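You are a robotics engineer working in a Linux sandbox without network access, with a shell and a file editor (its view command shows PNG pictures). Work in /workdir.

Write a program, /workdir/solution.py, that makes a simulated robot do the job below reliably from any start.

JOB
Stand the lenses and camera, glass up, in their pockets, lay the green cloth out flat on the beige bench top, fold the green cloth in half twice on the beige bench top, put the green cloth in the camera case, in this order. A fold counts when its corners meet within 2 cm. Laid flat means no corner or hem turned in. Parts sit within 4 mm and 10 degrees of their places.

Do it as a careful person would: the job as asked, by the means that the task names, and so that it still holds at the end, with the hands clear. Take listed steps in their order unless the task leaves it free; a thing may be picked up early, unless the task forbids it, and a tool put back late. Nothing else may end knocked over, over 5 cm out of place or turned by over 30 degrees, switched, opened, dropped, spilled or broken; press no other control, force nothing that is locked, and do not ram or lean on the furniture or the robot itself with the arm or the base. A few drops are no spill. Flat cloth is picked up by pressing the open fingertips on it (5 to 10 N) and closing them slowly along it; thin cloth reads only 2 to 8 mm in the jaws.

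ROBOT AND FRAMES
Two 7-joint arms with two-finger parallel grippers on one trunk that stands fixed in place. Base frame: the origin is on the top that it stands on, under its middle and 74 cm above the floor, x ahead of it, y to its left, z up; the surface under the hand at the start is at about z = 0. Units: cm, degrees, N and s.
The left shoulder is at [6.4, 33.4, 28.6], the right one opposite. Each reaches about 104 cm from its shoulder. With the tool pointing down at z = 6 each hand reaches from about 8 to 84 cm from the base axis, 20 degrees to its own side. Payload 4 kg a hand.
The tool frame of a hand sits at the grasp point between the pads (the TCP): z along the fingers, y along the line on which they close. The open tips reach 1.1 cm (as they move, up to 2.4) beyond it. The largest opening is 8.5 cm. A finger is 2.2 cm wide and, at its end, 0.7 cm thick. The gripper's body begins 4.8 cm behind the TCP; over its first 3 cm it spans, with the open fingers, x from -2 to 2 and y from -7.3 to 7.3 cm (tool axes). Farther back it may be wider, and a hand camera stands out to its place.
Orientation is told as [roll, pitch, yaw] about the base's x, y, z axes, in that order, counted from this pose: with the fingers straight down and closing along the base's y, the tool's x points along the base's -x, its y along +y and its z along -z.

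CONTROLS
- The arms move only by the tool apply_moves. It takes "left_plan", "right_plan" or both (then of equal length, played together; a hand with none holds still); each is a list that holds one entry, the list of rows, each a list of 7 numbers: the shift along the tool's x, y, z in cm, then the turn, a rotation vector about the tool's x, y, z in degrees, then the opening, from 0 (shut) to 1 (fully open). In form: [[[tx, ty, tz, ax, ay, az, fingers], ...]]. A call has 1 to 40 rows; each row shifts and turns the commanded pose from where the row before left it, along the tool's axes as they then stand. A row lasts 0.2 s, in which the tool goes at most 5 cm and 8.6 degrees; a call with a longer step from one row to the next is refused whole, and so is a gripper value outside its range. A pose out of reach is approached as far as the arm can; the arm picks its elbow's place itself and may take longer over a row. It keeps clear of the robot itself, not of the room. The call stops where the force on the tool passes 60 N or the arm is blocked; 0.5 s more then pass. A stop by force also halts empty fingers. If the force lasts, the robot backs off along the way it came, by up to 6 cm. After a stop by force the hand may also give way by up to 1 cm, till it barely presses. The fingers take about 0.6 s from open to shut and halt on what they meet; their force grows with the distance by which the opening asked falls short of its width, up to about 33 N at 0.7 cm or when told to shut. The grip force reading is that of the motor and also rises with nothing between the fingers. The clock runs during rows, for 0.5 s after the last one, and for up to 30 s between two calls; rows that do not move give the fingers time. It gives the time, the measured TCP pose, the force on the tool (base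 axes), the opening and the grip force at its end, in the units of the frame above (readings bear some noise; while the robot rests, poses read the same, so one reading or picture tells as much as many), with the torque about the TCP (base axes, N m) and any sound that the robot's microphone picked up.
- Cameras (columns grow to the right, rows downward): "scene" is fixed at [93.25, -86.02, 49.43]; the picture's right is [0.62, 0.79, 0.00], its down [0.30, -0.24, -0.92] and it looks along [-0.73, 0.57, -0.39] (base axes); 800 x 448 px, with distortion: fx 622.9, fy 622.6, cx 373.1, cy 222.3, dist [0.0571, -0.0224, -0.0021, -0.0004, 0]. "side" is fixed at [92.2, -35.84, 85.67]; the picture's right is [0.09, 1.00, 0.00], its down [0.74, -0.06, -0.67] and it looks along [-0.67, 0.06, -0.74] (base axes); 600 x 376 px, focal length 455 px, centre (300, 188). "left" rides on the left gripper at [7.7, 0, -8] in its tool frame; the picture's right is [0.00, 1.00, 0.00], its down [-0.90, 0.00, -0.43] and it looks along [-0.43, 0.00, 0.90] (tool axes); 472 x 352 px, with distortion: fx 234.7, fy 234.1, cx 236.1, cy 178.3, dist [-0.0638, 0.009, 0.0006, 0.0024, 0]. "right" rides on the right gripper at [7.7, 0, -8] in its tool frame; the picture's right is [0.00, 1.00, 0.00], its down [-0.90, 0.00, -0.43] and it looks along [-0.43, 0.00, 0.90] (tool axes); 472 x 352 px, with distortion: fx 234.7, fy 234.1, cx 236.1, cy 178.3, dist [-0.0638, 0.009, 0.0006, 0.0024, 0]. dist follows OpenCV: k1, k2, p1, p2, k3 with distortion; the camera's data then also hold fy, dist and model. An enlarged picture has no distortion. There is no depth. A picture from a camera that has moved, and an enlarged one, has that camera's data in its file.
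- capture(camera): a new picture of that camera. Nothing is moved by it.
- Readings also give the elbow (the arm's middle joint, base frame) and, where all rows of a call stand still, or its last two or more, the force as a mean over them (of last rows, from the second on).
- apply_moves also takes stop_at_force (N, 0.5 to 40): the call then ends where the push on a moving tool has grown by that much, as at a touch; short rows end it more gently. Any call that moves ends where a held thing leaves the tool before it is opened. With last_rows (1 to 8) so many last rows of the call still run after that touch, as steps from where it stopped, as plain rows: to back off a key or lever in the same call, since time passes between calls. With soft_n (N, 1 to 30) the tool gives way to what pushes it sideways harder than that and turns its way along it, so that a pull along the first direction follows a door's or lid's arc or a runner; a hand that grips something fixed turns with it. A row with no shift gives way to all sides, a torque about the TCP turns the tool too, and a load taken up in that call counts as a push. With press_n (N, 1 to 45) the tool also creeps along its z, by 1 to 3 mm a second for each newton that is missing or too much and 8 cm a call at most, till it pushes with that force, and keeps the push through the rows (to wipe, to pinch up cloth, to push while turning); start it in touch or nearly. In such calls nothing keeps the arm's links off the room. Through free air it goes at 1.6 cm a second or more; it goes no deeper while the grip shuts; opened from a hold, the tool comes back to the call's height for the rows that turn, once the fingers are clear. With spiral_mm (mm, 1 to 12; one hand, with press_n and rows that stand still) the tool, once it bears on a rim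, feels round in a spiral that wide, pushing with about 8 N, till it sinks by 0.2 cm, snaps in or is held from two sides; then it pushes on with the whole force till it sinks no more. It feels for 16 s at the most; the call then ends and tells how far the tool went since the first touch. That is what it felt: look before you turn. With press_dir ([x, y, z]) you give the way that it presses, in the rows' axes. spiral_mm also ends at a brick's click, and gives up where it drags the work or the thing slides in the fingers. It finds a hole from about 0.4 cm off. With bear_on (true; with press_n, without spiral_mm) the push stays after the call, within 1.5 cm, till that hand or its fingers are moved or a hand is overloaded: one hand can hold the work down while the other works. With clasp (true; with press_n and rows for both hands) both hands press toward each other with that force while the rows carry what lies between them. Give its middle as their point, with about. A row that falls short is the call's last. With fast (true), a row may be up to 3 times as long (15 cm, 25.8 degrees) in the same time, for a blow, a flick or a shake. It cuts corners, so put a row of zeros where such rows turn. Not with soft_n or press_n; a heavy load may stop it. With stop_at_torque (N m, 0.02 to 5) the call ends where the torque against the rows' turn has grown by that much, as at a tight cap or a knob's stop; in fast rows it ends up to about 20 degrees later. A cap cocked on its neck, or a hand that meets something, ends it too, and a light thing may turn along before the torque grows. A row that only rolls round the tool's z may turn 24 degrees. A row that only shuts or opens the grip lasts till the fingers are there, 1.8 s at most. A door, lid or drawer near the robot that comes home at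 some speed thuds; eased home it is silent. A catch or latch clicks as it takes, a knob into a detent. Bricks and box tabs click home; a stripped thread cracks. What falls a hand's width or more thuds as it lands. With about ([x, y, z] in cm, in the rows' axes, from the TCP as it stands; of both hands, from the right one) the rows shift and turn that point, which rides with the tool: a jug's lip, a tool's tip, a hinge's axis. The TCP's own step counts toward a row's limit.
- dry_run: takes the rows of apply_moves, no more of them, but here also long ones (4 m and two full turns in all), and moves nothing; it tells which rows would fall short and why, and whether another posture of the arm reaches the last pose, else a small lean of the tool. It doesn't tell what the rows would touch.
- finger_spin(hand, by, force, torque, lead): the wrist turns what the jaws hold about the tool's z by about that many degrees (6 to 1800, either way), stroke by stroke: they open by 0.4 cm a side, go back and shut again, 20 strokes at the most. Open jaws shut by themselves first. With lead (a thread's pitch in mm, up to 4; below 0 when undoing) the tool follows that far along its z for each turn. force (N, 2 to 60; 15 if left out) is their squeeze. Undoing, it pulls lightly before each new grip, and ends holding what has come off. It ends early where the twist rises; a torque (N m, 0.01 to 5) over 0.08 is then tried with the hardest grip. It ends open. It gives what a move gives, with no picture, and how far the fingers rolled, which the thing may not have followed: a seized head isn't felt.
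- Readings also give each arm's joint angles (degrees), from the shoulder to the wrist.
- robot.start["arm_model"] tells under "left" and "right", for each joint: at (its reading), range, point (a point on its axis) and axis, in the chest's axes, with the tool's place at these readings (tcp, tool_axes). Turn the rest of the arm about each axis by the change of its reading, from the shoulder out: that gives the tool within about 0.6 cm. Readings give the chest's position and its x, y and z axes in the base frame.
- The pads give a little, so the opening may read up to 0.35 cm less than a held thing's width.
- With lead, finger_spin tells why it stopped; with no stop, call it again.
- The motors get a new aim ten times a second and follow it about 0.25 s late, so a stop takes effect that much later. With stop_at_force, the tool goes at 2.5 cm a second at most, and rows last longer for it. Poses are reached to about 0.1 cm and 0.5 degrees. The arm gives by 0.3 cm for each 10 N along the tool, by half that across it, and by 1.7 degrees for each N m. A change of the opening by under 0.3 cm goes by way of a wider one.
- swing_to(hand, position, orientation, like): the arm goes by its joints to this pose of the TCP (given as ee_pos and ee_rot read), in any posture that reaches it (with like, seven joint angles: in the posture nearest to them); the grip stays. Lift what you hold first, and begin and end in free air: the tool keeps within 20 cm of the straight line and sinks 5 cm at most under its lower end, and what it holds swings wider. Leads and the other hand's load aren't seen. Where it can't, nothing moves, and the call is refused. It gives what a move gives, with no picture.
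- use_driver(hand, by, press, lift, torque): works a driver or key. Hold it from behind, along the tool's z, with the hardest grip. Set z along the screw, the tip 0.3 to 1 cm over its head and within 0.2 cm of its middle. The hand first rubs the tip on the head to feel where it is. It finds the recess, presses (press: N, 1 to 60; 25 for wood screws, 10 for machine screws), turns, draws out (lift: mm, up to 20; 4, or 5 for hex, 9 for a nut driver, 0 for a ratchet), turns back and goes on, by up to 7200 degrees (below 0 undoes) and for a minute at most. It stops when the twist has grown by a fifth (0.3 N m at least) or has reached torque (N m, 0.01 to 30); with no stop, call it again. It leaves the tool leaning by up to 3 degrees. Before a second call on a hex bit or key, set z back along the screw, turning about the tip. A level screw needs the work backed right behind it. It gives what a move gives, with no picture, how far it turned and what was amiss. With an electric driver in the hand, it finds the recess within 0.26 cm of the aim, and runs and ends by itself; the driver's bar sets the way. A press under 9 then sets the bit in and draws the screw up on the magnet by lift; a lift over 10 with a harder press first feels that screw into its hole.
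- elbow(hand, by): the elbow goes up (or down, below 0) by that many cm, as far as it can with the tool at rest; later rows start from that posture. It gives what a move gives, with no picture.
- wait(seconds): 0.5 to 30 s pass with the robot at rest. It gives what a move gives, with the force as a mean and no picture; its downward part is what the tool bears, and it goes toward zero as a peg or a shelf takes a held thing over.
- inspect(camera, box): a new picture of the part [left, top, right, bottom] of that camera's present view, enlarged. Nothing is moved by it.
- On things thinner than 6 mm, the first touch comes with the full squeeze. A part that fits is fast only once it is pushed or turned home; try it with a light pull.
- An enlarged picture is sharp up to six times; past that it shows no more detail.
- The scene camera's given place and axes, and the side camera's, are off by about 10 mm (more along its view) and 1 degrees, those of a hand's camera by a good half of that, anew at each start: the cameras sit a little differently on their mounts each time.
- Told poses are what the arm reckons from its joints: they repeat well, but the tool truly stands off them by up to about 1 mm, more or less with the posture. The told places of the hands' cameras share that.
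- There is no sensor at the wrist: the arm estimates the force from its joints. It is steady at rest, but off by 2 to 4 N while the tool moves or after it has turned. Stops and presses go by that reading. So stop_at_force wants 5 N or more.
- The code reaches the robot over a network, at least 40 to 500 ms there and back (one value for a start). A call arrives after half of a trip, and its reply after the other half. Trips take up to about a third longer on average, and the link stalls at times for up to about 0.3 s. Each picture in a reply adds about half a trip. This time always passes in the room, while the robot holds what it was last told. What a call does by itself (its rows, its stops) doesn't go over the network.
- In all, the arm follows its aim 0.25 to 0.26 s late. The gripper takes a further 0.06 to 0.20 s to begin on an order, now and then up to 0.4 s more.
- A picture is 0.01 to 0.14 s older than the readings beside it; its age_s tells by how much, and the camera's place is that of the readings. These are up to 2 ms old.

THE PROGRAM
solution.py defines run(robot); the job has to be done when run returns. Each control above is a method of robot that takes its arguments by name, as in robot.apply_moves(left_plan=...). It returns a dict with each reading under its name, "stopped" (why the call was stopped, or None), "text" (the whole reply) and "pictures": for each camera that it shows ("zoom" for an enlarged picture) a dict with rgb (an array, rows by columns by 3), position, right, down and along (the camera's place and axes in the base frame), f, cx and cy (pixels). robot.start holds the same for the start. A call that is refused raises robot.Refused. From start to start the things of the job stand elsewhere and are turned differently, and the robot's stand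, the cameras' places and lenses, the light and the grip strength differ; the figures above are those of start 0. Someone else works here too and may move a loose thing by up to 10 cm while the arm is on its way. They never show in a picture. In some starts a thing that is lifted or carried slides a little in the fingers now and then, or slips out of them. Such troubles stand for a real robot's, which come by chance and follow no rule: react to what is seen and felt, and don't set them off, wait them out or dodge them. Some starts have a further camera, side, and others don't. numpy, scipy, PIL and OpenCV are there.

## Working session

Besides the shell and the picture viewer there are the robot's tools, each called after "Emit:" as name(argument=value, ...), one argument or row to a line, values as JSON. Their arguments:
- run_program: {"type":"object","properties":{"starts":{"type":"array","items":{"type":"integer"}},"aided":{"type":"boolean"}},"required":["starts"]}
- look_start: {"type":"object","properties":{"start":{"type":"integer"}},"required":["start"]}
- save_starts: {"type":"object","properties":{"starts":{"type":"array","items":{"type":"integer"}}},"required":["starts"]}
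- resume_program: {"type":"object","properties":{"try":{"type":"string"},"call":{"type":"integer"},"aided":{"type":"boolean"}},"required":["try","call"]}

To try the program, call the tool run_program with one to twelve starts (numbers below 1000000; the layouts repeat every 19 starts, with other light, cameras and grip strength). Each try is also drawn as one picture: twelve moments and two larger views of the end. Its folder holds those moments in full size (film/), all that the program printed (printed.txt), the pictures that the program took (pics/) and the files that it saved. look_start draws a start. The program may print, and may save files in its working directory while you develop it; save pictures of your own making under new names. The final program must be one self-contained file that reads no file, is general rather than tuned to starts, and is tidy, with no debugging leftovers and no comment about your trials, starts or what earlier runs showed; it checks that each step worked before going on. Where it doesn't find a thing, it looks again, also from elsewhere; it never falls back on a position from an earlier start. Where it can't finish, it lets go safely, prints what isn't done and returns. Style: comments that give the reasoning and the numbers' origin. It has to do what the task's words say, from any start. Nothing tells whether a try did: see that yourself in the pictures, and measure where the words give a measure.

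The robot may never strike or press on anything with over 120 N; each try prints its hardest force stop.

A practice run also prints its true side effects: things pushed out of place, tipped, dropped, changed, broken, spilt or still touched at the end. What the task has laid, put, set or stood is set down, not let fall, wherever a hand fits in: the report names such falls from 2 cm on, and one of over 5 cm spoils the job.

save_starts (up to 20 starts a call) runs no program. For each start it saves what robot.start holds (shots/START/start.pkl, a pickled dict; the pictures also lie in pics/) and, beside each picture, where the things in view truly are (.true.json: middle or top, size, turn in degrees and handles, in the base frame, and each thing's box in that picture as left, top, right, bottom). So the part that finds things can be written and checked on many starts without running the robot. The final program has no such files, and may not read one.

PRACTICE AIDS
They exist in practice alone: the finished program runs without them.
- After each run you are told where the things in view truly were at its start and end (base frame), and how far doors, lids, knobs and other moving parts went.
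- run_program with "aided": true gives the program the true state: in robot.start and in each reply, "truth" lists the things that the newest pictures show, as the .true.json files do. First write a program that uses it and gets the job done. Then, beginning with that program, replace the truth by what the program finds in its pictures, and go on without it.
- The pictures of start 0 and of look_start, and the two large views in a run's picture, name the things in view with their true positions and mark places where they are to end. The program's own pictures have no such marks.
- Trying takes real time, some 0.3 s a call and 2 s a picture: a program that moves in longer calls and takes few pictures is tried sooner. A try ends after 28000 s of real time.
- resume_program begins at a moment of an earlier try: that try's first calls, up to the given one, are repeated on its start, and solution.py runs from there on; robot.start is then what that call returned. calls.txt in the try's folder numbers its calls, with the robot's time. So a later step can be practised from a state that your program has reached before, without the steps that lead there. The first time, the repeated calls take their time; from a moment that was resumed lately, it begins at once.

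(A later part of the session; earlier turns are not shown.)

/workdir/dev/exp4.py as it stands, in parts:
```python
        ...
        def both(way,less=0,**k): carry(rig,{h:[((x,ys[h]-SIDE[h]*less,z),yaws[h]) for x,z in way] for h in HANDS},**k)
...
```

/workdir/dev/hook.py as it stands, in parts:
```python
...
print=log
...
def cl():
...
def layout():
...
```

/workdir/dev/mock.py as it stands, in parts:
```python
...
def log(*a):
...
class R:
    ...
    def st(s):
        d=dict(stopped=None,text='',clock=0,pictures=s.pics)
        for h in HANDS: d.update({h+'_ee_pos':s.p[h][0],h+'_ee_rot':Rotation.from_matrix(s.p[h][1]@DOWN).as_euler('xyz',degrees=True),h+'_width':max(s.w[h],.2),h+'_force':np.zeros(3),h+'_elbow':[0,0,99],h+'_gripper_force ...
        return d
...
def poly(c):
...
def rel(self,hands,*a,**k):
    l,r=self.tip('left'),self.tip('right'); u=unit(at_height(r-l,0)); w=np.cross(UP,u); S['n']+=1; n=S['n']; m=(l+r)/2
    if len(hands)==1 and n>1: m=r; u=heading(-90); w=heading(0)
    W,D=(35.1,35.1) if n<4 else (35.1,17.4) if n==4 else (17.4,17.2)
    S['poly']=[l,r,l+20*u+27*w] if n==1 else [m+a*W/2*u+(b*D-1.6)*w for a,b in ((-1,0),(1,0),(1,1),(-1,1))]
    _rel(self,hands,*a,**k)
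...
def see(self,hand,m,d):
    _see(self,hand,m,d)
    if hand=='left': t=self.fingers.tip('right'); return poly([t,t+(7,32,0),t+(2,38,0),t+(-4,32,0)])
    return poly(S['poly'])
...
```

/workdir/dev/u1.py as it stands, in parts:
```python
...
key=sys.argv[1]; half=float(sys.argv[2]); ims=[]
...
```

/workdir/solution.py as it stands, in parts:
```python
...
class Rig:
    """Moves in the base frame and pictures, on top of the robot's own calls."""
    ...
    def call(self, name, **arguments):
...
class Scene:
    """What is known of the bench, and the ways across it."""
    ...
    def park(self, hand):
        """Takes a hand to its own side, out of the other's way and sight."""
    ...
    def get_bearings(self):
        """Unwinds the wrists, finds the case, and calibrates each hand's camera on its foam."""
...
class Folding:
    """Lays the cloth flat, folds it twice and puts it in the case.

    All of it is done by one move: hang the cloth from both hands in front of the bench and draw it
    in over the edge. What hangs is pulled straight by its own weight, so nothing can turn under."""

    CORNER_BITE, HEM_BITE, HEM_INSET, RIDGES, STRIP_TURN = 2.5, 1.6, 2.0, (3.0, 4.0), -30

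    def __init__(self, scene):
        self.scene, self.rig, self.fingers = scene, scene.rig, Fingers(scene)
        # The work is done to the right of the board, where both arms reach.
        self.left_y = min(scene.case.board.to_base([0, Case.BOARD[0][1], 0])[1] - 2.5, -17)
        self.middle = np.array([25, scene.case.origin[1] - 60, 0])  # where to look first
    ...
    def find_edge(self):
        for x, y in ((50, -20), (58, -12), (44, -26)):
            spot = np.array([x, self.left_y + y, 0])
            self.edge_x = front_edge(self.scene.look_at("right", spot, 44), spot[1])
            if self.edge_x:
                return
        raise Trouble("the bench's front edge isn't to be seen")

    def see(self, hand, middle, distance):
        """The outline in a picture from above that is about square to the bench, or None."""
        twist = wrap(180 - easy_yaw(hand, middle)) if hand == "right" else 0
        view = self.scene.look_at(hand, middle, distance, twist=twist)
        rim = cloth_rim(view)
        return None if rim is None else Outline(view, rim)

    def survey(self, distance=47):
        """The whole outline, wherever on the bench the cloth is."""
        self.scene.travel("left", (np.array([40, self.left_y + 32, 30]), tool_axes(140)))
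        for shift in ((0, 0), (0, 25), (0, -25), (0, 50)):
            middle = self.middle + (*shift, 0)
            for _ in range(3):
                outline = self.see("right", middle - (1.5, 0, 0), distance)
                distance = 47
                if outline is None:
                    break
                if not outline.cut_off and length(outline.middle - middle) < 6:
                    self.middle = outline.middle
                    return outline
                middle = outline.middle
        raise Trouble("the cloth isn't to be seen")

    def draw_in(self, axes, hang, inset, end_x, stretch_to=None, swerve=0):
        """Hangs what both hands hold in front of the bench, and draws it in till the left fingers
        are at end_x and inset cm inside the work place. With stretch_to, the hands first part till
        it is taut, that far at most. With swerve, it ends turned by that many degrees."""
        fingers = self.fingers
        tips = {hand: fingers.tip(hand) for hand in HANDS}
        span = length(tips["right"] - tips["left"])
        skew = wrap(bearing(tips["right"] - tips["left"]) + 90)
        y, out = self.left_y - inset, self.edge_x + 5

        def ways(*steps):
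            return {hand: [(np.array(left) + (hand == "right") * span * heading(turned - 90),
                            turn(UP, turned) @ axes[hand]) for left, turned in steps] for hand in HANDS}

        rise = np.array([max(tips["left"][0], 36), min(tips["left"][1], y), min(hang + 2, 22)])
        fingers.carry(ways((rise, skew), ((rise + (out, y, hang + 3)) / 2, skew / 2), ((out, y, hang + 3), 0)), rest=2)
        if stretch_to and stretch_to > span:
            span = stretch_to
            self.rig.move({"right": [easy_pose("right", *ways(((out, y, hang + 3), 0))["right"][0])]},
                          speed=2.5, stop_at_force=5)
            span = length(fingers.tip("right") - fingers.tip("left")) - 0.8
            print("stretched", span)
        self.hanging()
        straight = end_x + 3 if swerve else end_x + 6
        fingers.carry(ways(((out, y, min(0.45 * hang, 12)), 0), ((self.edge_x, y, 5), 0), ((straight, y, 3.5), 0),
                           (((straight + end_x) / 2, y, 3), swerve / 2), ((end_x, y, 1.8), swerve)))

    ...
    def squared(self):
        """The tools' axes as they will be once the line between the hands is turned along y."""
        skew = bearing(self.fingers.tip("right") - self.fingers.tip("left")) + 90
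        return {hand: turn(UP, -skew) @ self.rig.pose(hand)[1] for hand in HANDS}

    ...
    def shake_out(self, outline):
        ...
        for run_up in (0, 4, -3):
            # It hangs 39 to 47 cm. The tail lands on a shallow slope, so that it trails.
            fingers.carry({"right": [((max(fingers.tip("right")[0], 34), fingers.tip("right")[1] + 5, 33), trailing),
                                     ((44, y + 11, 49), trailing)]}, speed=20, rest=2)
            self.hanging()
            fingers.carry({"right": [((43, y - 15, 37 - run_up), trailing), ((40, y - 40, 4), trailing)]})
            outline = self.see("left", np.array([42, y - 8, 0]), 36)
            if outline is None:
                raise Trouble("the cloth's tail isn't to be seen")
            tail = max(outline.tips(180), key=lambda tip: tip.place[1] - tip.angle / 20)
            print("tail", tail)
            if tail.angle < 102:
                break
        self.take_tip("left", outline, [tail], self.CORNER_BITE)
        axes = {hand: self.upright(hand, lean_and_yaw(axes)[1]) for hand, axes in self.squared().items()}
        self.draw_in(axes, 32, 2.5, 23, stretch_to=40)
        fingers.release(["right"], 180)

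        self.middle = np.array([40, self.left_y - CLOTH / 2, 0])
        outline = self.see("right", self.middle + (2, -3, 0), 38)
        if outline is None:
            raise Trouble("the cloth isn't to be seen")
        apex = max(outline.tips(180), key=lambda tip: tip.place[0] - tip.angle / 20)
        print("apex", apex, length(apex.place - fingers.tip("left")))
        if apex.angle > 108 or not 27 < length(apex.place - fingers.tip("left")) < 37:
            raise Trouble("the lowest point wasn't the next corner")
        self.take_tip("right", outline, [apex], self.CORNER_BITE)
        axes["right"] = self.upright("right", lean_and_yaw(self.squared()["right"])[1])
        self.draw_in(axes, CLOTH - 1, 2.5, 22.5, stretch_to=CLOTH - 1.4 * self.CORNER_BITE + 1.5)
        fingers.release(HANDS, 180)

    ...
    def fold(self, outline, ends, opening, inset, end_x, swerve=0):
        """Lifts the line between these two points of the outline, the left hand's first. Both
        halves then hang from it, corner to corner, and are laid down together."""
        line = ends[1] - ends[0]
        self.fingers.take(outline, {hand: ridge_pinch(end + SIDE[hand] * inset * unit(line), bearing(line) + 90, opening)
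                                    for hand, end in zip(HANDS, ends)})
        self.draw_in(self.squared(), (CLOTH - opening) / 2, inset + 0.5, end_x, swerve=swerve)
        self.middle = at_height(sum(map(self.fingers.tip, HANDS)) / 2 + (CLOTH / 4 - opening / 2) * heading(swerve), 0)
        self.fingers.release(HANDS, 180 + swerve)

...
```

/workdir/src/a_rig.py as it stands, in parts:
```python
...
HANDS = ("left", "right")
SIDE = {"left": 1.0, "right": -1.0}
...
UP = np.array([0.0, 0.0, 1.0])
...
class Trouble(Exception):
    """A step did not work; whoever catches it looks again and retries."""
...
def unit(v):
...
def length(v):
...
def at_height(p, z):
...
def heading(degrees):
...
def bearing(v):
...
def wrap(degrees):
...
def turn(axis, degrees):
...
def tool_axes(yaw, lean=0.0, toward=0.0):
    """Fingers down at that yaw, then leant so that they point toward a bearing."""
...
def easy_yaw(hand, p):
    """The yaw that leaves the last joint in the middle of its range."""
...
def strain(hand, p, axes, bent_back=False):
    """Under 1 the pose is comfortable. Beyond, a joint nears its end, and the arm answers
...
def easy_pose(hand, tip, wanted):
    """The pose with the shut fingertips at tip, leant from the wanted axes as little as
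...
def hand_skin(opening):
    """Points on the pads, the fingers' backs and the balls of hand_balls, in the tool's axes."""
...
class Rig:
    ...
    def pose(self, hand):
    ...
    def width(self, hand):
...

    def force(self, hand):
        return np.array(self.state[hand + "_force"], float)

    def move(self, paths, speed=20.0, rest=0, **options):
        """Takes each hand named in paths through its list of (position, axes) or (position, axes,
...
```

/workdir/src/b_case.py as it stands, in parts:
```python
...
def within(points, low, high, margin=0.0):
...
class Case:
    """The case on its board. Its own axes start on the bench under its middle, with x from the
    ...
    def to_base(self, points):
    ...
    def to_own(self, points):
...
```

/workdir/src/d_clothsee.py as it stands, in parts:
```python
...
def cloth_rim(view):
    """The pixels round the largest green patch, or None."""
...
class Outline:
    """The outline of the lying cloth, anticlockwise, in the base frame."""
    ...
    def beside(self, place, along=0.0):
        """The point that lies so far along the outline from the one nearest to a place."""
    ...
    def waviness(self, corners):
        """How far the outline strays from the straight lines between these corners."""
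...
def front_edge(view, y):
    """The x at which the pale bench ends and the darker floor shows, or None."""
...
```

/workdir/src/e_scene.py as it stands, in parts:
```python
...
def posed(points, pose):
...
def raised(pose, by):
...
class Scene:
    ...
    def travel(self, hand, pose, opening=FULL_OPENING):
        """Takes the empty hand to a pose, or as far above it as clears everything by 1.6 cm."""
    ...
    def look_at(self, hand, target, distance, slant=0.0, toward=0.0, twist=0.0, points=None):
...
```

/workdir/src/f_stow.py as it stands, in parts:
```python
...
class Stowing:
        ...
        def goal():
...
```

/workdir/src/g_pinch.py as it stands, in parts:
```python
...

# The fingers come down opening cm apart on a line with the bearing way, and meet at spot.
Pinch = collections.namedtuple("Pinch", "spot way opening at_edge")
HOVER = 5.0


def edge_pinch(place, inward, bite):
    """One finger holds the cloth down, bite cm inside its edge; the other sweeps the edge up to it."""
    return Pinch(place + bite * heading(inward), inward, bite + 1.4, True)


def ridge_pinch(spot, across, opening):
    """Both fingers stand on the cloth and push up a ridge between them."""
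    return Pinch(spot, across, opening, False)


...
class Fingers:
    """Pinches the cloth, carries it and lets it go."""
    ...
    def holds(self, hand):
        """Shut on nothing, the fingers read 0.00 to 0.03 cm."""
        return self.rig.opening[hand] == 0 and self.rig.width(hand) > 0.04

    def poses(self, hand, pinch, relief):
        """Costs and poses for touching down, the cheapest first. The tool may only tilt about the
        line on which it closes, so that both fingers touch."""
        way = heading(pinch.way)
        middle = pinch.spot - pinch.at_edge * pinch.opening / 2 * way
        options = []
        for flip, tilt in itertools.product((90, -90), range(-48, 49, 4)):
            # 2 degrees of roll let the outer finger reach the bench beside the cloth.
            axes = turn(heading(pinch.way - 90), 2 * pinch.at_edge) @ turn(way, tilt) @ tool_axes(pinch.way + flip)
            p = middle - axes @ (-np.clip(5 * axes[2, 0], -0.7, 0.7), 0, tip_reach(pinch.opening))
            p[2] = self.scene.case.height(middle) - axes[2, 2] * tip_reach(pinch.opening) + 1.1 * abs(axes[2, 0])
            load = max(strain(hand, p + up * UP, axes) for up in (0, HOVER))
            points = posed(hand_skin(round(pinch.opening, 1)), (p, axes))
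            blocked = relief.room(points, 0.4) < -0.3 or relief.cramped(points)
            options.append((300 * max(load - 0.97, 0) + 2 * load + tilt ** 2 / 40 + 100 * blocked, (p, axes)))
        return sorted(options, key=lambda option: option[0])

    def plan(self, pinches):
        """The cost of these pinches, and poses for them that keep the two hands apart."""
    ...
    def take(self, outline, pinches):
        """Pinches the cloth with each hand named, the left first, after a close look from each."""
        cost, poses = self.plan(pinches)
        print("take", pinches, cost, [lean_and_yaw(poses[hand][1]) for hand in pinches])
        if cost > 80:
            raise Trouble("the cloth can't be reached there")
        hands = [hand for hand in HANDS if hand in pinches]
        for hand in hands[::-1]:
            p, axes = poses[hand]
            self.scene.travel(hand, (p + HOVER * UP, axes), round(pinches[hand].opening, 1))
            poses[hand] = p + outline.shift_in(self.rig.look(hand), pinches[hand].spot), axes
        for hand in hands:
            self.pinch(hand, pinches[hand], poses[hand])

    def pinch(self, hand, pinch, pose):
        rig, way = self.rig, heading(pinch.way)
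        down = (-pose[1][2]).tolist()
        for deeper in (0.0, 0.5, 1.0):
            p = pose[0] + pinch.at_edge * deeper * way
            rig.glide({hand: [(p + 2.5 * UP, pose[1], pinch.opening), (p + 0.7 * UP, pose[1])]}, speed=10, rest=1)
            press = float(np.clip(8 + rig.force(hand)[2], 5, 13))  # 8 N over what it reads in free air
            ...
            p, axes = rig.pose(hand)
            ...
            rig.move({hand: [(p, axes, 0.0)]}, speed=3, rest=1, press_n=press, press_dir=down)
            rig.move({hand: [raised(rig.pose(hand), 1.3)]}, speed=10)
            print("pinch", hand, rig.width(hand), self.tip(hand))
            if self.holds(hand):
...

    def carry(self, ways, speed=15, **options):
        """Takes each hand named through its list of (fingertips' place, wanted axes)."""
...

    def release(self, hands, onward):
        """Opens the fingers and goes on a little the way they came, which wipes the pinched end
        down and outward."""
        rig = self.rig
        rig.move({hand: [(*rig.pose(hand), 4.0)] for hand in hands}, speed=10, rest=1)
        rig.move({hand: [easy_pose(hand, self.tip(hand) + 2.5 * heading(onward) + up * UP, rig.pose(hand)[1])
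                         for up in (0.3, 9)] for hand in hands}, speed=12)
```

View /workdir/dev/m.png

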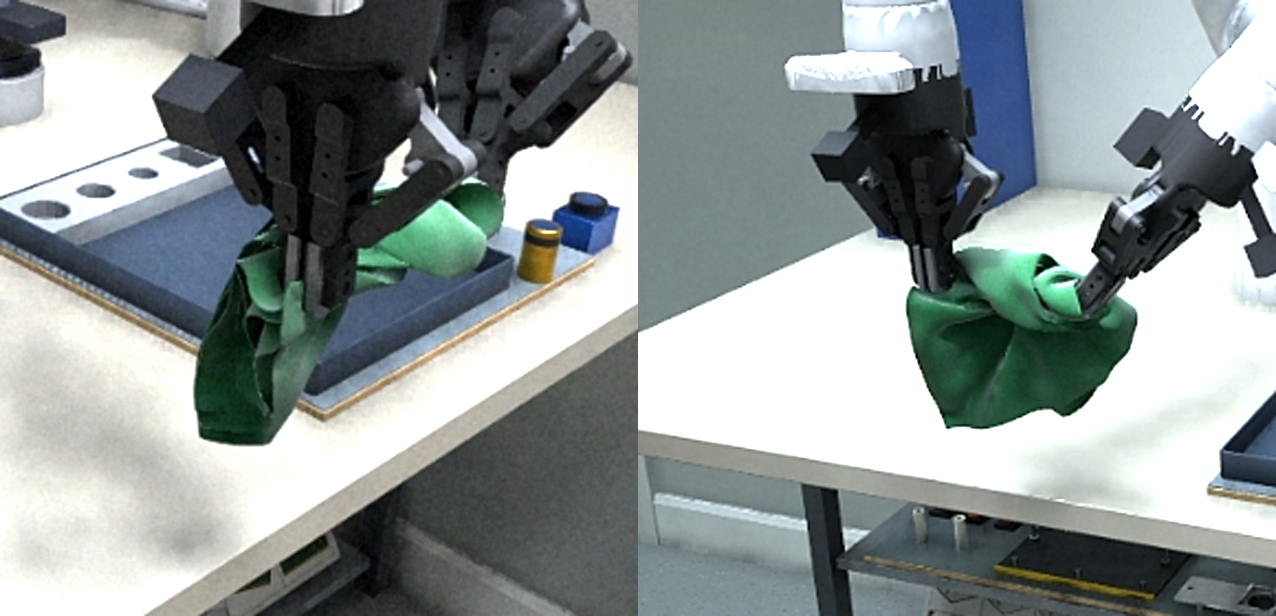

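```bash
cd /workdir
cp src/h_cloth.py dev/h_cloth_011.py
python3 - <<'E'
s=open('src/g_pinch.py').read()
s=s.replace('''# The fingers come down opening cm apart on a line with the bearing way, and meet at spot.
Pinch = collections.namedtuple("Pinch", "spot way opening at_edge")''','''# The fingers come down opening cm apart on a line with the bearing way, and meet at spot.
# goal is the place and the bearing that these are to be carried to, if that matters.
Pinch = collections.namedtuple("Pinch", "spot way opening at_edge goal")''')
s=s.replace('def edge_pinch(place, inward, bite):','def edge_pinch(place, inward, bite, goal=None):').replace('bite + 1.4, True)','bite + 1.4, True, goal)')
s=s.replace('def ridge_pinch(spot, across, opening):','def ridge_pinch(spot, across, opening, goal=None):').replace('opening, False)','opening, False, goal)')
s=s.replace('''        """Shut on nothing, the fingers read 0.00 to 0.03 cm."""
        return self.rig.opening[hand] == 0 and self.rig.width(hand) > 0.04''','''        """Shut on nothing, the fingers read 0.00 to 0.03 cm."""
        return self.rig.opening[hand] == 0 and self.rig.width(hand) > 0.04 and self.rig.squeeze(hand) > 1''')
s=s.replace('''            points = posed(hand_skin(round(pinch.opening, 1)), (p, axes))
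''','''            later = 0 if pinch.goal is None else strain(
                hand, *easy_pose(hand, at_height(pinch.goal[0], 3), turn(UP, pinch.goal[1] - pinch.way) @ axes))
            points = posed(hand_skin(round(pinch.opening, 1)), (p, axes))
''')
s=s.replace('''            options.append((300 * max(load - 0.97, 0) + 2 * load + tilt ** 2 / 40 + 100 * blocked, (p, axes)))''','''            cost = 300 * max(load - 0.97, 0) + 150 * max(later - 1, 0) + 2 * load + tilt ** 2 / 40 + 200 * blocked
            options.append((cost, (p, axes)))''')
s=s.replace('if cost > 80:','if cost > 70 * len(pinches):')
s=s.replace('''            rig.move({hand: [raised(rig.pose(hand), 1.3)]}, speed=10)
            print("pinch", hand, rig.width(hand), self.tip(hand))''','''            for _ in range(2):
                # Shut slowly, the fingers may halt on the cloth with a fraction of their force.
                if rig.width(hand) < 0.35 and rig.squeeze(hand) < 14:
                    print("regrip", rig.width(hand), rig.squeeze(hand))
                    rig.move({hand: [(*rig.pose(hand), opening) for opening in (0.6, 0.0)]}, rest=1)
            rig.move({hand: [raised(rig.pose(hand), 1.3)]}, speed=10)
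            print("pinch", hand, rig.width(hand), rig.squeeze(hand), self.tip(hand))''')
s=s.replace('for deeper in (0.0, 0.5, 1.0):','for deeper in (0.0, 0.3, 0.6, 1.0):')
s=s.replace('''    def release(self, hands, onward):
        """Opens the fingers and goes on a little the way they came, which wipes the pinched end
        down and outward."""''','''    def release(self, hands, onward):
        """Opens the fingers and goes on by onward, which wipes the pinched end down and outward."""''')
s=s.replace('self.tip(hand) + 2.5 * heading(onward) + up * UP','self.tip(hand) + onward + up * UP')
open('src/g_pinch.py','w').write(s)
s=open('src/a_rig.py').read()
s=s.replace('''    def force(self, hand):''','''    def squeeze(self, hand):
        return float(self.state[hand + "_gripper_force"])

    def force(self, hand):''')
open('src/a_rig.py','w').write(s)
E
cat > src/h_cloth.py <<'E'


# ---------------------------------------------------------------- spreading and folding the cloth

CLOTH = 35.1  # its side, measured lying flat
NEAR_LEFT, NEAR_RIGHT, FAR_RIGHT, FAR_LEFT = range(4)
UNTIDY, FLAT, HALVED, QUARTERED, PACKED = range(5)


class Folding:
    """Lays the cloth flat, folds it twice and puts it in the case.

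    All of it is done by one move: hang the cloth in front of the bench and draw it in over the
    edge. What hangs is pulled straight by its own weight, so nothing can turn under."""

    CORNER_BITE, F2, R2, SPINE_INSET, T, T_BITE = 1.9, "a", 6.5, 2.2, 2, 2.0

    def __init__(self, scene):
        self.scene, self.rig, self.fingers = scene, scene.rig, Fingers(scene)
        # The work is done to the right of the board, where both arms reach.
        self.board_y = scene.case.board.to_base([0, Case.BOARD[0][1], 0])[1]
        self.left_y = min(self.board_y - 3.5, -17)
        self.middle = np.array([25, scene.case.origin[1] - 60, 0])  # where to look first
        self.edge_x = None
        self.stage = UNTIDY

    def run(self):
        """Looks at the cloth and does the step that is due, over and over."""
        troubles = 0
        for _ in range(self.ROUNDS):
            try:
                self.edge_x = self.edge_x or self.find_edge()
                outline = self.survey()
                self.stage = self.judge(outline)
                if self.stage == PACKED:
                    return
                if self.stage > UNTIDY and troubles < 2:
                    (self.halve, self.quarter, self.pack)[self.stage - FLAT](outline)
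                elif self.nearly_flat(outline) and troubles < 2:
                    self.lay_again(outline)
                else:
                    self.stage, troubles = UNTIDY, 0
                    self.shake_out(outline)
                troubles = 0
            except Trouble as trouble:
                print(f"Looking again: {trouble}.")
                troubles += 1
                self.put_down()

    def find_edge(self):
        self.make_room()
        for x, y in ((50, -20), (58, -12), (44, -26)):
            spot = np.array([x, self.left_y + y, 0])
            edge_x = front_edge(self.scene.look_at("right", spot, 44), spot[1])
            if edge_x:
                return edge_x
        raise Trouble("the bench's front edge isn't to be seen")

    def make_room(self):
        self.scene.travel("left", (np.array([40, max(self.left_y, self.middle[1]) + 32, 30]), tool_axes(150)))

    def see(self, hand, middle, distance):
        """The outline in a picture from above that is about square to the bench, or None."""
        twist = wrap(180 - easy_yaw(hand, middle)) if hand == "right" else 0
        view = self.scene.look_at(hand, middle, distance, twist=twist)
        rim = cloth_rim(view)
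        return None if rim is None else Outline(view, rim, self.scene.case.height(Outline(view, rim).middle) + 0.15)

    def survey(self):
        """The whole outline, wherever on the bench the cloth is."""
        distance = (47, 40, 30, 30)[self.stage]
        for first in [self.middle] + [np.array([35, self.board_y + y, 0]) for y in (-20, -50, 10)]:
            self.middle = first
            for _ in range(3):
                self.make_room()
                outline = self.see("right", self.middle - (1.5, 0, 0), distance)
                distance = 47
                if outline is None:
                    break
                off, self.middle = length(outline.middle - self.middle), outline.middle
                if not outline.cut_off and off < 6:
                    return outline
        raise Trouble("the cloth isn't to be seen")

    def judge(self, outline):
        """The stage that the outline shows: the next one, still the same, or else UNTIDY."""
        corners, gaps = outline.corners()
        sides = length(corners - np.roll(corners, -1, axis=0))
        on_bench = corners[:, 0].max() < self.edge_x and corners[:, 1].max() < self.board_y + 0.5
        in_case = within(self.scene.case.to_own(outline.points), *Case.BAY).mean() > 0.97
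        for stage in (self.stage + 1, self.stage):
            # Corners that miss each other by the 2 cm allowed add 1 cm across the fold and 2 cm along it.
            wanted, slack = {UNTIDY: (0, 0), FLAT: (35.3, 1.3), HALVED: ((35.5, 17.8), (1.7, 1.0)),
                             QUARTERED: (18.1, 1.5), PACKED: (18.1, 1.8)}[stage]
            if (np.all(abs(sides.reshape(2, 2) - wanted) < slack) and (in_case if stage == PACKED else on_bench)
                    and max(*gaps, outline.waviness(corners)) < (1.3 if stage == FLAT else 1.8)):
                return stage
        return UNTIDY

    def nearly_flat(self, outline):
        """Whether the far hem lies straight from corner to corner."""
        corners, gaps = outline.corners()
        return (outline.area > 0.7 * CLOTH ** 2 and gaps[[FAR_LEFT, FAR_RIGHT]].max() < 2
                and abs(length(corners[FAR_LEFT] - corners[FAR_RIGHT]) - CLOTH) < 3)

    def draw_in(self, axes, hang, end, stretch_to=0, swerve=0, over=0):
        """Hangs what the hands hold in front of the bench, their tools turned to these axes, and
        draws it in till the first one's fingertips are at end. With stretch_to, the hands first
        part till it is taut, that far at most. It ends turned by swerve degrees, and passes over
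        something that stands over cm high."""
        fingers = self.fingers
        tips = [fingers.tip(hand) for hand in axes]
        span = max(length(tips[-1] - tips[0]) - 0.4, 0)
        skew = wrap(bearing(tips[-1] - tips[0]) + 90) if span else 0
        x, y, _ = end
        out = np.array([self.edge_x + 5, y, hang + 3 + over])

        def ways(*steps):
            return {hand: [(first + k * span * heading(turned - 90), turn(UP, turned) @ axes[hand])
                           for first, turned in steps] for k, hand in enumerate(axes)}

        rise = np.array([max(tips[0][0], 36), min(tips[0][1], y), min(hang + 2 + over, 22)])
        fingers.carry(ways((rise, skew), ((rise + out) / 2, skew / 2), (out, 0)), rest=2)
        if stretch_to > span:
            span = stretch_to
            self.rig.move({"right": [easy_pose("right", *ways((out, 0))["right"][0])]}, speed=2.5, stop_at_force=5)
            span = length(fingers.tip("right") - fingers.tip("left")) - 0.8
            print("stretched", span)
        self.hanging()
        straight = x + (3 if swerve else 6)
        fingers.carry(ways((at_height(out, min(0.45 * hang, 12) + over), 0), ((self.edge_x, y, 5 + over), 0),
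                           ((straight, y, 3.5 + over), 0), (((straight + x) / 2, y, end[2] + 1.2), swerve / 2),
                           (end, swerve)))

    def hanging(self):
        pass

    def squared(self):
        """The tools' axes as they will be once the line between the hands is turned along y."""
        skew = bearing(self.fingers.tip("right") - self.fingers.tip("left")) + 90
        return {hand: turn(UP, -skew) @ self.rig.pose(hand)[1] for hand in HANDS}

    def take_first(self, hand, outline, pinches):
        """Makes the first of these pinches that the hand can get at, a little askew if need be."""
        for wanted in pinches:
            edge = wanted.spot - wanted.at_edge * (wanted.opening - 1.4) * heading(wanted.way)
            options = [wanted._replace(spot=edge + turn(UP, off) @ (wanted.spot - edge), way=wanted.way + off)
                       for off in (0, 20, -20, 40, -40)]
            costs = [abs(pinch.way - wanted.way) / 4 + self.fingers.plan({hand: pinch})[0] for pinch in options]
            if min(costs) < 60 and edge[0] < self.edge_x - 1:
                return self.fingers.take(outline, {hand: options[np.argmin(costs)]})
        raise Trouble("the cloth can't be got at")

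    def shake_out(self, outline):
        """Gets two neighbouring corners into the hands and lays the cloth out.

        Hung from a point of its hem, its lowest point is a corner. Hung from both, its lowest point
        is a neighbour of that corner."""
        fingers = self.fingers
        tips = sorted(outline.tips(), key=lambda tip: tip.angle / 10 - length(tip.place - outline.middle)
                      - 0.3 * tip.place[0])
        if outline.area > 450:  # its tips are corners; hung from two opposite ones, the others hang together
            tips = [outline.beside(tip.place, along) for tip in tips for along in (7, -7)]
        self.take_first("right", outline, [edge_pinch(tip.place, tip.inward, 3.0) for tip in tips
                                           if tip.place[1] < self.board_y - 3]
                        + [ridge_pinch((outline.middle + tip.place) / 2, 90, 5.0) for tip in tips])

        tail, outline = self.trail()
        self.take_first("left", outline, [edge_pinch(tail.place, tail.inward, self.CORNER_BITE)])
        self.draw_in({"left": tool_axes(180), "right": tool_axes(150)}, 32, self.corner_goal("left")[0], stretch_to=40)
        fingers.release(["right"], 2.5 * heading(180))

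        self.middle = np.array([40, self.left_y - CLOTH / 2, 0])
        outline = self.see("right", self.middle + (2, -3, 0), 38)
        if outline is None:
            raise Trouble("the cloth isn't to be seen")
        apex = max(outline.tips(180), key=lambda tip: tip.place[0] - tip.angle / 20)
        print("apex", apex, length(apex.place - fingers.tip("left")))
        if apex.angle > 125 or not 26 < length(apex.place - fingers.tip("left")) < CLOTH + 1:
            raise Trouble("the lowest point wasn't the next corner")
        self.take_first("right", outline, [edge_pinch(apex.place, apex.inward, self.CORNER_BITE,
                                                      self.corner_goal("right"))])
        # Either hem of the left corner may lead to the right hand; this yaw is a quarter turn from both.
        self.lay_out(135)

    def trail(self):
        """Draws what the right hand holds over the bench's edge; gives its tail's tip and the outline."""
        fingers, y = self.fingers, self.left_y - 7
        start, axes = fingers.tip("right"), tool_axes(165)
        # It hangs up to 47 cm long, its corners up to 10 cm off the plumb line.
        out = self.edge_x + 11
        fingers.carry({"right": [((max(start[0], 34), start[1] + np.clip(y - start[1], -5, 5), 33), axes),
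                                 ((48, y, 49), axes), ((out, y, 48), axes)]}, speed=20, rest=2)
        self.hanging()
        fingers.carry({"right": [((out, y, 18), axes), ((33, y, 16), axes)]}, speed=20)
        self.middle = np.array([40, y - 5, 0])
        for further in (0, 7, 14):
            fingers.carry({"right": [((24 - further / 2, y - 14 - further, 16), axes)]})
            outline = self.see("left", np.array([46, y - 3, 0]), 34)
            if outline is not None:
                tail = max(outline.tips(180), key=lambda tip: tip.place @ heading(15) - tip.angle / 20)
                print("tail", tail)
                if tail.place[0] < self.edge_x - 2.5:
                    return tail, outline
        raise Trouble("the cloth's tail isn't to be seen")

    def corner_goal(self, hand):
        """Where a hand brings its corner for the cloth to lie 1.5 cm inside the bench's edge."""
        y = self.left_y - 2 - (hand == "right") * (CLOTH - 4)
        return np.array([self.edge_x - 1.5 - CLOTH + 1.6, y, 1.8]), 180

    def lay_out(self, left_yaw):
        self.draw_in({"left": tool_axes(left_yaw), "right": tool_axes(90)}, CLOTH - 1, self.corner_goal("left")[0],
                     stretch_to=CLOTH - 1)
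        self.fingers.release(HANDS, 2.5 * heading(180))
        self.middle = np.array([self.edge_x - 2 - CLOTH / 2, self.left_y - CLOTH / 2, 0])

    def lay_again(self, outline):
        """Lays the cloth out by its far corners, which the last laying left straight."""
        corners, _ = outline.corners()
        tips = {"left": outline.beside(corners[FAR_LEFT]), "right": outline.beside(corners[FAR_RIGHT])}
        self.fingers.take(outline, {hand: edge_pinch(tip.place, tip.inward, self.CORNER_BITE, self.corner_goal(hand))
                                    for hand, tip in tips.items()})
        self.lay_out(90)

    def fold(self, outline, ends, insets, opening, end_x, swerve=0):
        """Lifts the line between these two points of the outline, the left hand's first. Both
        halves then hang from it, corner to corner, and are laid down together."""
        line = ends[1] - ends[0]
        spots = ends[0] + insets[0] * unit(line), ends[1] - insets[1] * unit(line)
        end = np.array([end_x, self.left_y - insets[0], 1.8])
        self.fingers.take(outline, {
            hand: ridge_pinch(spot, bearing(line) + 90, opening, (end + length(spot - spots[0]) * heading(-90), 0))
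            for hand, spot in zip(HANDS, spots)})
        self.draw_in(self.squared(), (CLOTH - opening) / 2, end, swerve=swerve)
        self.middle = at_height(sum(map(self.fingers.tip, HANDS)) / 2 + (CLOTH / 4 - opening / 2) * heading(swerve), 0)
        self.fingers.release(HANDS, 2.5 * heading(180 + swerve))

    def halve(self, outline):
        c, _ = outline.corners()
        self.fold(outline, ((c[NEAR_LEFT] + c[FAR_LEFT]) / 2, (c[NEAR_RIGHT] + c[FAR_RIGHT]) / 2), (2.2, 2.2), 3.5, 39,
                  -30 if self.F2 == "a" else 0)

    def quarter(self, outline):
        c, _ = outline.corners()
        ends = (c[NEAR_LEFT] + c[NEAR_RIGHT]) / 2, (c[FAR_LEFT] + c[FAR_RIGHT]) / 2
        if self.F2 == "a":
            return self.fold(outline, ends, (self.SPINE_INSET, 2.2), self.R2, 37)
        end = np.array([38, self.left_y - 9.5, 1.8])
        self.fingers.take(outline, {"right": ridge_pinch(c.mean(axis=0), bearing(ends[1] - ends[0]) + 90, self.R2)})
        self.draw_in({"right": tool_axes(90)}, (CLOTH - self.R2) / 2 + 2, end)
        self.middle = at_height(end + (5, 0, 0), 0)
        self.fingers.release(["right"], 2.5 * heading(180))

    def pack(self, outline):
        """Lifts the folded cloth by its last fold and draws it into the case over the rim."""
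        c, _ = outline.corners()
        line = c[NEAR_RIGHT] - c[NEAR_LEFT]
        bay = self.scene.case.to_base([*np.mean(Case.BAY, axis=0), 0])
        half = length(line) / 2 - 2.3 if self.T == 2 else 0
        goals = {hand: bay + (-7.1, SIDE[hand] * half, Case.BAY_Z + 2) for hand in HANDS[2 - self.T:]}
        self.fingers.take(outline, {
            hand: edge_pinch(outline.beside(c[NEAR_LEFT] + line / 2 - SIDE[hand] * half * unit(line)).place,
                             bearing(line) + 90, self.T_BITE, (goal, 0)) for hand, goal in goals.items()})
        self.draw_in({hand: turn(UP, -90 - bearing(line)) @ self.rig.pose(hand)[1] for hand in goals},
                     CLOTH / 2 - 1, next(iter(goals.values())), over=3)
        self.middle = bay
        self.fingers.release(goals, 0)

    def put_down(self):
        """After trouble: takes an empty hand out of the way, brings what is still held over the
        work place, and lets go of it."""
        fingers, rig = self.fingers, self.rig
        tips = {hand: fingers.tip(hand) for hand in HANDS if fingers.holds(hand)}
        for hand in set(HANDS) - set(tips):
            rig.move({hand: [(*easy_pose(hand, fingers.tip(hand) + (0, SIDE[hand] * aside, 6), rig.pose(hand)[1]), 4.0)
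                             for aside in (0, 10)]})
        if tips and max(tip[2] for tip in tips.values()) > 3.5:
            x, y, z = np.max(list(tips.values()), axis=0)
            aside = min(self.left_y - (4 if len(tips) == 2 else 10) - y, 0)
            rig.move({hand: [easy_pose(hand, at_height(tip + (to_x - x, aside, 0), height), rig.pose(hand)[1])
                             for to_x, height in ((x, max(z, 8)), (40, max(z, 25)), (32, 3))]
                      for hand, tip in tips.items()}, speed=15)
        if tips:
            fingers.release(tips, 2.5 * heading(180))
E
grep -n "BAY\|FOAM\b\|^def within\|def height" -A1 src/b_case.py | head -60; sed -n 1,45p src/f_stow.py
```

```text
80:def within(points, low, high, margin=0.0):
81-    return np.all((points[..., :2] > np.subtract(low, margin))
--
93:    FOAM = (-15.05, -11.15), (-8.2, 11.15)
94:    BAY = (-8.2, -11.15), (15.05, 11.15)
95:    BOARD_Z, BAY_Z, POCKET_Z, FOAM_Z, RIM_Z = 0.9, 1.3, 1.7, 3.3, 3.5
96-    POCKET_X = -11.6
--
122:    def height(self, points, margin=0.0):
123-        """The height of what stands under these points, with everything margin cm wider."""
--
125:        return np.select([within(own, *self.BAY, -margin), self.in_pockets(own, -margin),
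126:                          within(own, *self.FOAM, -margin), within(own, *self.RIM, margin),
127-                          within(self.board.to_own(points), *self.BOARD, margin)],
128:                         [self.BAY_Z, self.POCKET_Z, self.FOAM_Z, self.RIM_Z, self.BOARD_Z], 0.0)
129-
--
133:        return np.select([self.in_pockets(own, 0.15), within(own, *self.FOAM), within(own, *self.BAY),
134-                          within(own, *self.RIM, 0.2), within(own, *self.BOARD)],
--
168:    region = Case.FOAM[0], (Case.FOAM[1][0] + 1.0, Case.FOAM[1][1])
169-    near = case.to_base(at_height(np.mean(region, axis=0), 0))[:2]
--
178:    foam, tangents = rectangle(*Case.FOAM, 0.35)
179-    foam[:, 2] = Case.FOAM_Z


# ---------------------------------------------------------------- standing the parts in their pockets

Grip = collections.namedtuple("Grip", "pose width spin slant")
Shift = collections.namedtuple("Shift", "cost hand part grip opening goal goal_pose bent_back")


def follow(pose, old, new):
    """The tool pose that stands to the part new as pose stands to old."""
    if old.name == CAMERA:
        turned = new.axes @ old.axes.T
    else:  # a lens is the same all round
        turned = turn(np.cross(old.axis, new.axis), np.degrees(np.arccos(min(old.axis @ new.axis, 1))))
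    return new.middle + turned @ (pose[0] - old.middle), turned @ pose[1]


def grips(part):
    """The ways to hold a part across its axis: spun about it, and slanted from it."""
    if part.name == CAMERA:
        spins = np.arange(0, 360, 90)
    else:
        spins = bearing(part.axes[2]) + np.arange(0, 360, 15)  # the first closes level
    for spin in spins:
        width = 2 * (CAMERA_HALF_LENGTH if part.name == CAMERA and spin % 180 else part.radius)
        for slant in (0, 12, -12, 24, -24, 50, 56, 62, 90, -90, 145):
            own = turn(UP, spin) @ turn([0, 1, 0], slant) @ DOWN
            cos, sin = abs(own[2, 2]), abs(own[2, 0])
            # The axis crosses the pads at depth under the glass; the tips reach on beyond it.
            if abs(slant) < 30:  # the pads' corners stay 0.35 cm off the foam once it is seated
                beyond = 0.8
                depth = min(Case.POCKET_Z + part.height - Case.FOAM_Z - 0.35, 2.6) - beyond * cos - 1.1 * sin
            else:  # and 0.3 cm off the bench while it lies
                beyond = np.clip((part.radius - 0.3 - 1.1 * cos) / sin, 0.3, 1.0)
                depth = part.height / 2 - 0.2
            p = (part.height / 2 - depth) * UP + (beyond - tip_reach(width)) * own[:, 2]
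            yield Grip((part.to_base(p), part.axes @ own), width, spin, slant)


def pose_cost(hand, pose, opening, relief, bent_back=False):
    """Small for an easy pose with room all round the hand, 100 or more for an impossible one."""
    load = strain(hand, *pose, bent_back)
    if load > 1.05:
        return 100.0
    points = posed(hand_skin(opening), pose)
```

```bash
cd /workdir && cat > dev/exp7.py <<'E'

class X(Folding):
    ROUNDS=9
    def hanging(self):
        self.rig.call('capture',camera='scene'); cl()
    def judge(self,o):
        s=Folding.judge(self,o); cl(); c,g=o.corners()
        log('SURVEY',self.last,'->',s,'area %.0f'%o.area,'gaps',g,'sides',length(c-np.roll(c,-1,0)),'wav %.2f'%o.waviness(c),c[:,:2].round(1).tolist())
        if s==0 and self.last in('quarter','pack'): raise SystemExit
        return s
    last='heap'
def _w(n):
    def f(self,*a):
        self.last=n; return getattr(Folding,n)(self,*a)
    setattr(X,n,f)
for n in 'shake_out lay_again halve quarter pack put_down'.split(): _w(n)
def run(robot):
    import traceback
    try: go(robot)
    except SystemExit: pass
    except Exception: log('EXC',traceback.format_exc())
def go(robot):
    for t in robot.start.get('truth',[]):
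        if 'centre' in t: _TR[t['name']]=t
    rig=Rig(robot); scene=Scene(rig); scene.get_bearings(); f=X(scene)
    rig.call('capture',camera='scene'); i=layout()%12
    f.CORNER_BITE=(1.6,1.9,2.2)[i%3]
    f.F2,f.R2,f.SPINE_INSET=[('a',6.5,2.2),('b',7,0),('a',6.5,4.2),('b',6,0)][i%4]
    f.T=(2,2,1,2, 1,1,2,1, 2,2,1,1)[i]
    log('VARIANT',f.CORNER_BITE,f.F2,f.R2,f.SPINE_INSET,f.T)
    f.run(); log('END',f.stage)
E
python3 - <<'E'
s=open('/workdir/dev/mock.py').read()
s=s.replace("h+'_gripper_force':0","h+'_gripper_force':30")
s=s.replace("return poly([t,t+(7,32,0),t+(2,38,0),t+(-4,32,0)])","return poly([t,t+(21,4,0),t+(27,12,0),t+(18,15,0)])")
s=s.replace("W,D=(35.1,35.1) if n<4","W,D=(35.1,31) if n==2 else (35.1,35.1) if n<4")
s=s.replace("l,r=self.tip('left')","hands=list(hands); l,r=self.tip('left')").replace("'END',","'END','SURV',").replace("P(*a)\n","P(*a[:4] if a[0]=='SURVEY' else a)\n")
open('/workdir/dev/mock.py','w').write(s)
E
cat src/*.py dev/hook.py dev/exp7.py > solution.py; export OMP_NUM_THREADS=1; (for l in 0 2 ; do python3 dev/mock.py -9 $l; done; python3 dev/mock.py 21 8;python3 dev/mock.py 21 7) | sed -E 's/np.float64|array//g; s/ +/ /g' | cut -c1-200
```

```text
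VARIANT 1.6 a 6.5 2.2 2
SURVEY heap -> 0
 ! 33 ['shake_out', 'lay_out', 'rel', 'release'] {'left': ((1.06), ([ 20., -26., 4.]), ([ 77., 45., 0., 99., 5., 14., -37.]))} gap 23.4 room 1.2
SURVEY shake_out -> 0
 ! 50 ['lay_again', 'lay_out', 'rel', 'release'] {'left': ((1.06), ([ 20., -26., 4.]), ([77., 45., 0., 99., 5., 14., 8.]))} gap 20.7 room 1.4
SURVEY lay_again -> 1
SURVEY halve -> 2
SURVEY quarter -> 3
 ! 96 ['pack', 'draw_in', 'carry', 'glide'] {} gap 1.5 room 1.7
 ! 97 ['f', 'pack', 'rel', 'release'] {} gap 1.5 room 1.6
 ! 98 ['f', 'pack', 'rel', 'release'] {} gap 1.5 room 2.0
 ! 99 ['survey', 'make_room', 'travel', 'glide'] {} gap 1.5 room 10.8
SURVEY pack -> 4
END 4
VARIANT 2.2 a 6.5 4.2 1
SURVEY heap -> 0
 ! 33 ['shake_out', 'lay_out', 'rel', 'release'] {'left': ((1.06), ([ 20., -26., 4.]), ([ 77., 45., 0., 99., 5., 14., -37.]))} gap 23.4 room 1.2
SURVEY shake_out -> 0
 ! 50 ['lay_again', 'lay_out', 'rel', 'release'] {'left': ((1.06), ([ 20., -26., 4.]), ([77., 45., 0., 99., 5., 14., 8.]))} gap 20.7 room 1.4
SURVEY lay_again -> 1
SURVEY halve -> 2
 ! 73 ['quarter', 'fold', 'take', 'pinch'] {'left': ((1.02), ([ 34., -41., 3.]), ([ 75., 75., 0., 29., 16., 63., -51.]))} gap 4.3 room 0.5
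 ! 74 ['quarter', 'fold', 'take', 'pinch'] {'left': ((1.02), ([ 34., -41., 5.]), ([ 75., 74., 0., 28., 16., 64., -50.]))} gap 3.8 room 2.0
SURVEY quarter -> 3
SURVEY pack -> 4
END 4
VARIANT 2.2 a 6.5 2.2 2
SURVEY heap -> 0
SURVEY shake_out -> 0
SURVEY lay_again -> 1
SURVEY halve -> 2
SURVEY quarter -> 3
SURVEY pack -> 4
END 4
VARIANT 1.9 b 6 0 1
SURVEY heap -> 0
SURVEY shake_out -> 0
SURVEY lay_again -> 1
SURVEY halve -> 2
SURVEY quarter -> 3
 ! 84 ['pack', 'draw_in', 'carry', 'glide'] {} gap -2.4 room 4.8
 ! 85 ['pack', 'draw_in', 'carry', 'glide'] {} gap -4.0 room 1.9
 ! 86 ['f', 'pack', 'rel', 'release'] {} gap 0.3 room 1.9
 ! 87 ['f', 'pack', 'rel', 'release'] {} gap -0.9 room 2.3
 ! 88 ['survey', 'make_room', 'travel', 'glide'] {} gap -1.9 room 26.2
SURVEY pack -> 4
END 4
```

```bash
cd /workdir && python3 - <<'E'
s=open('src/h_cloth.py').read()
s=s.replace("""        half = length(line) / 2 - 2.3 if""","""        if self.T == 1:
            self.scene.park("left")
        half = length(line) / 2 - 2.1 if""")
open('src/h_cloth.py','w').write(s)
E
cat src/*.py dev/hook.py dev/exp7.py > solution.py; export OMP_NUM_THREADS=1; (python3 dev/mock.py -9 4; python3 dev/mock.py 21 7) | sed -E 's/np.float64|array//g; s/ +/ /g' | cut -c1-200 | grep -v SURVEY
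```

```text
VARIANT 1.9 a 6.5 2.2 1
 ! 33 ['shake_out', 'lay_out', 'rel', 'release'] {'left': ((1.06), ([ 20., -26., 4.]), ([ 77., 45., 0., 99., 5., 14., -37.]))} gap 23.4 room 1.2
 ! 50 ['lay_again', 'lay_out', 'rel', 'release'] {'left': ((1.06), ([ 20., -26., 4.]), ([77., 45., 0., 99., 5., 14., 8.]))} gap 20.7 room 1.4
END 4
VARIANT 1.9 b 6 0 1
END 4
```

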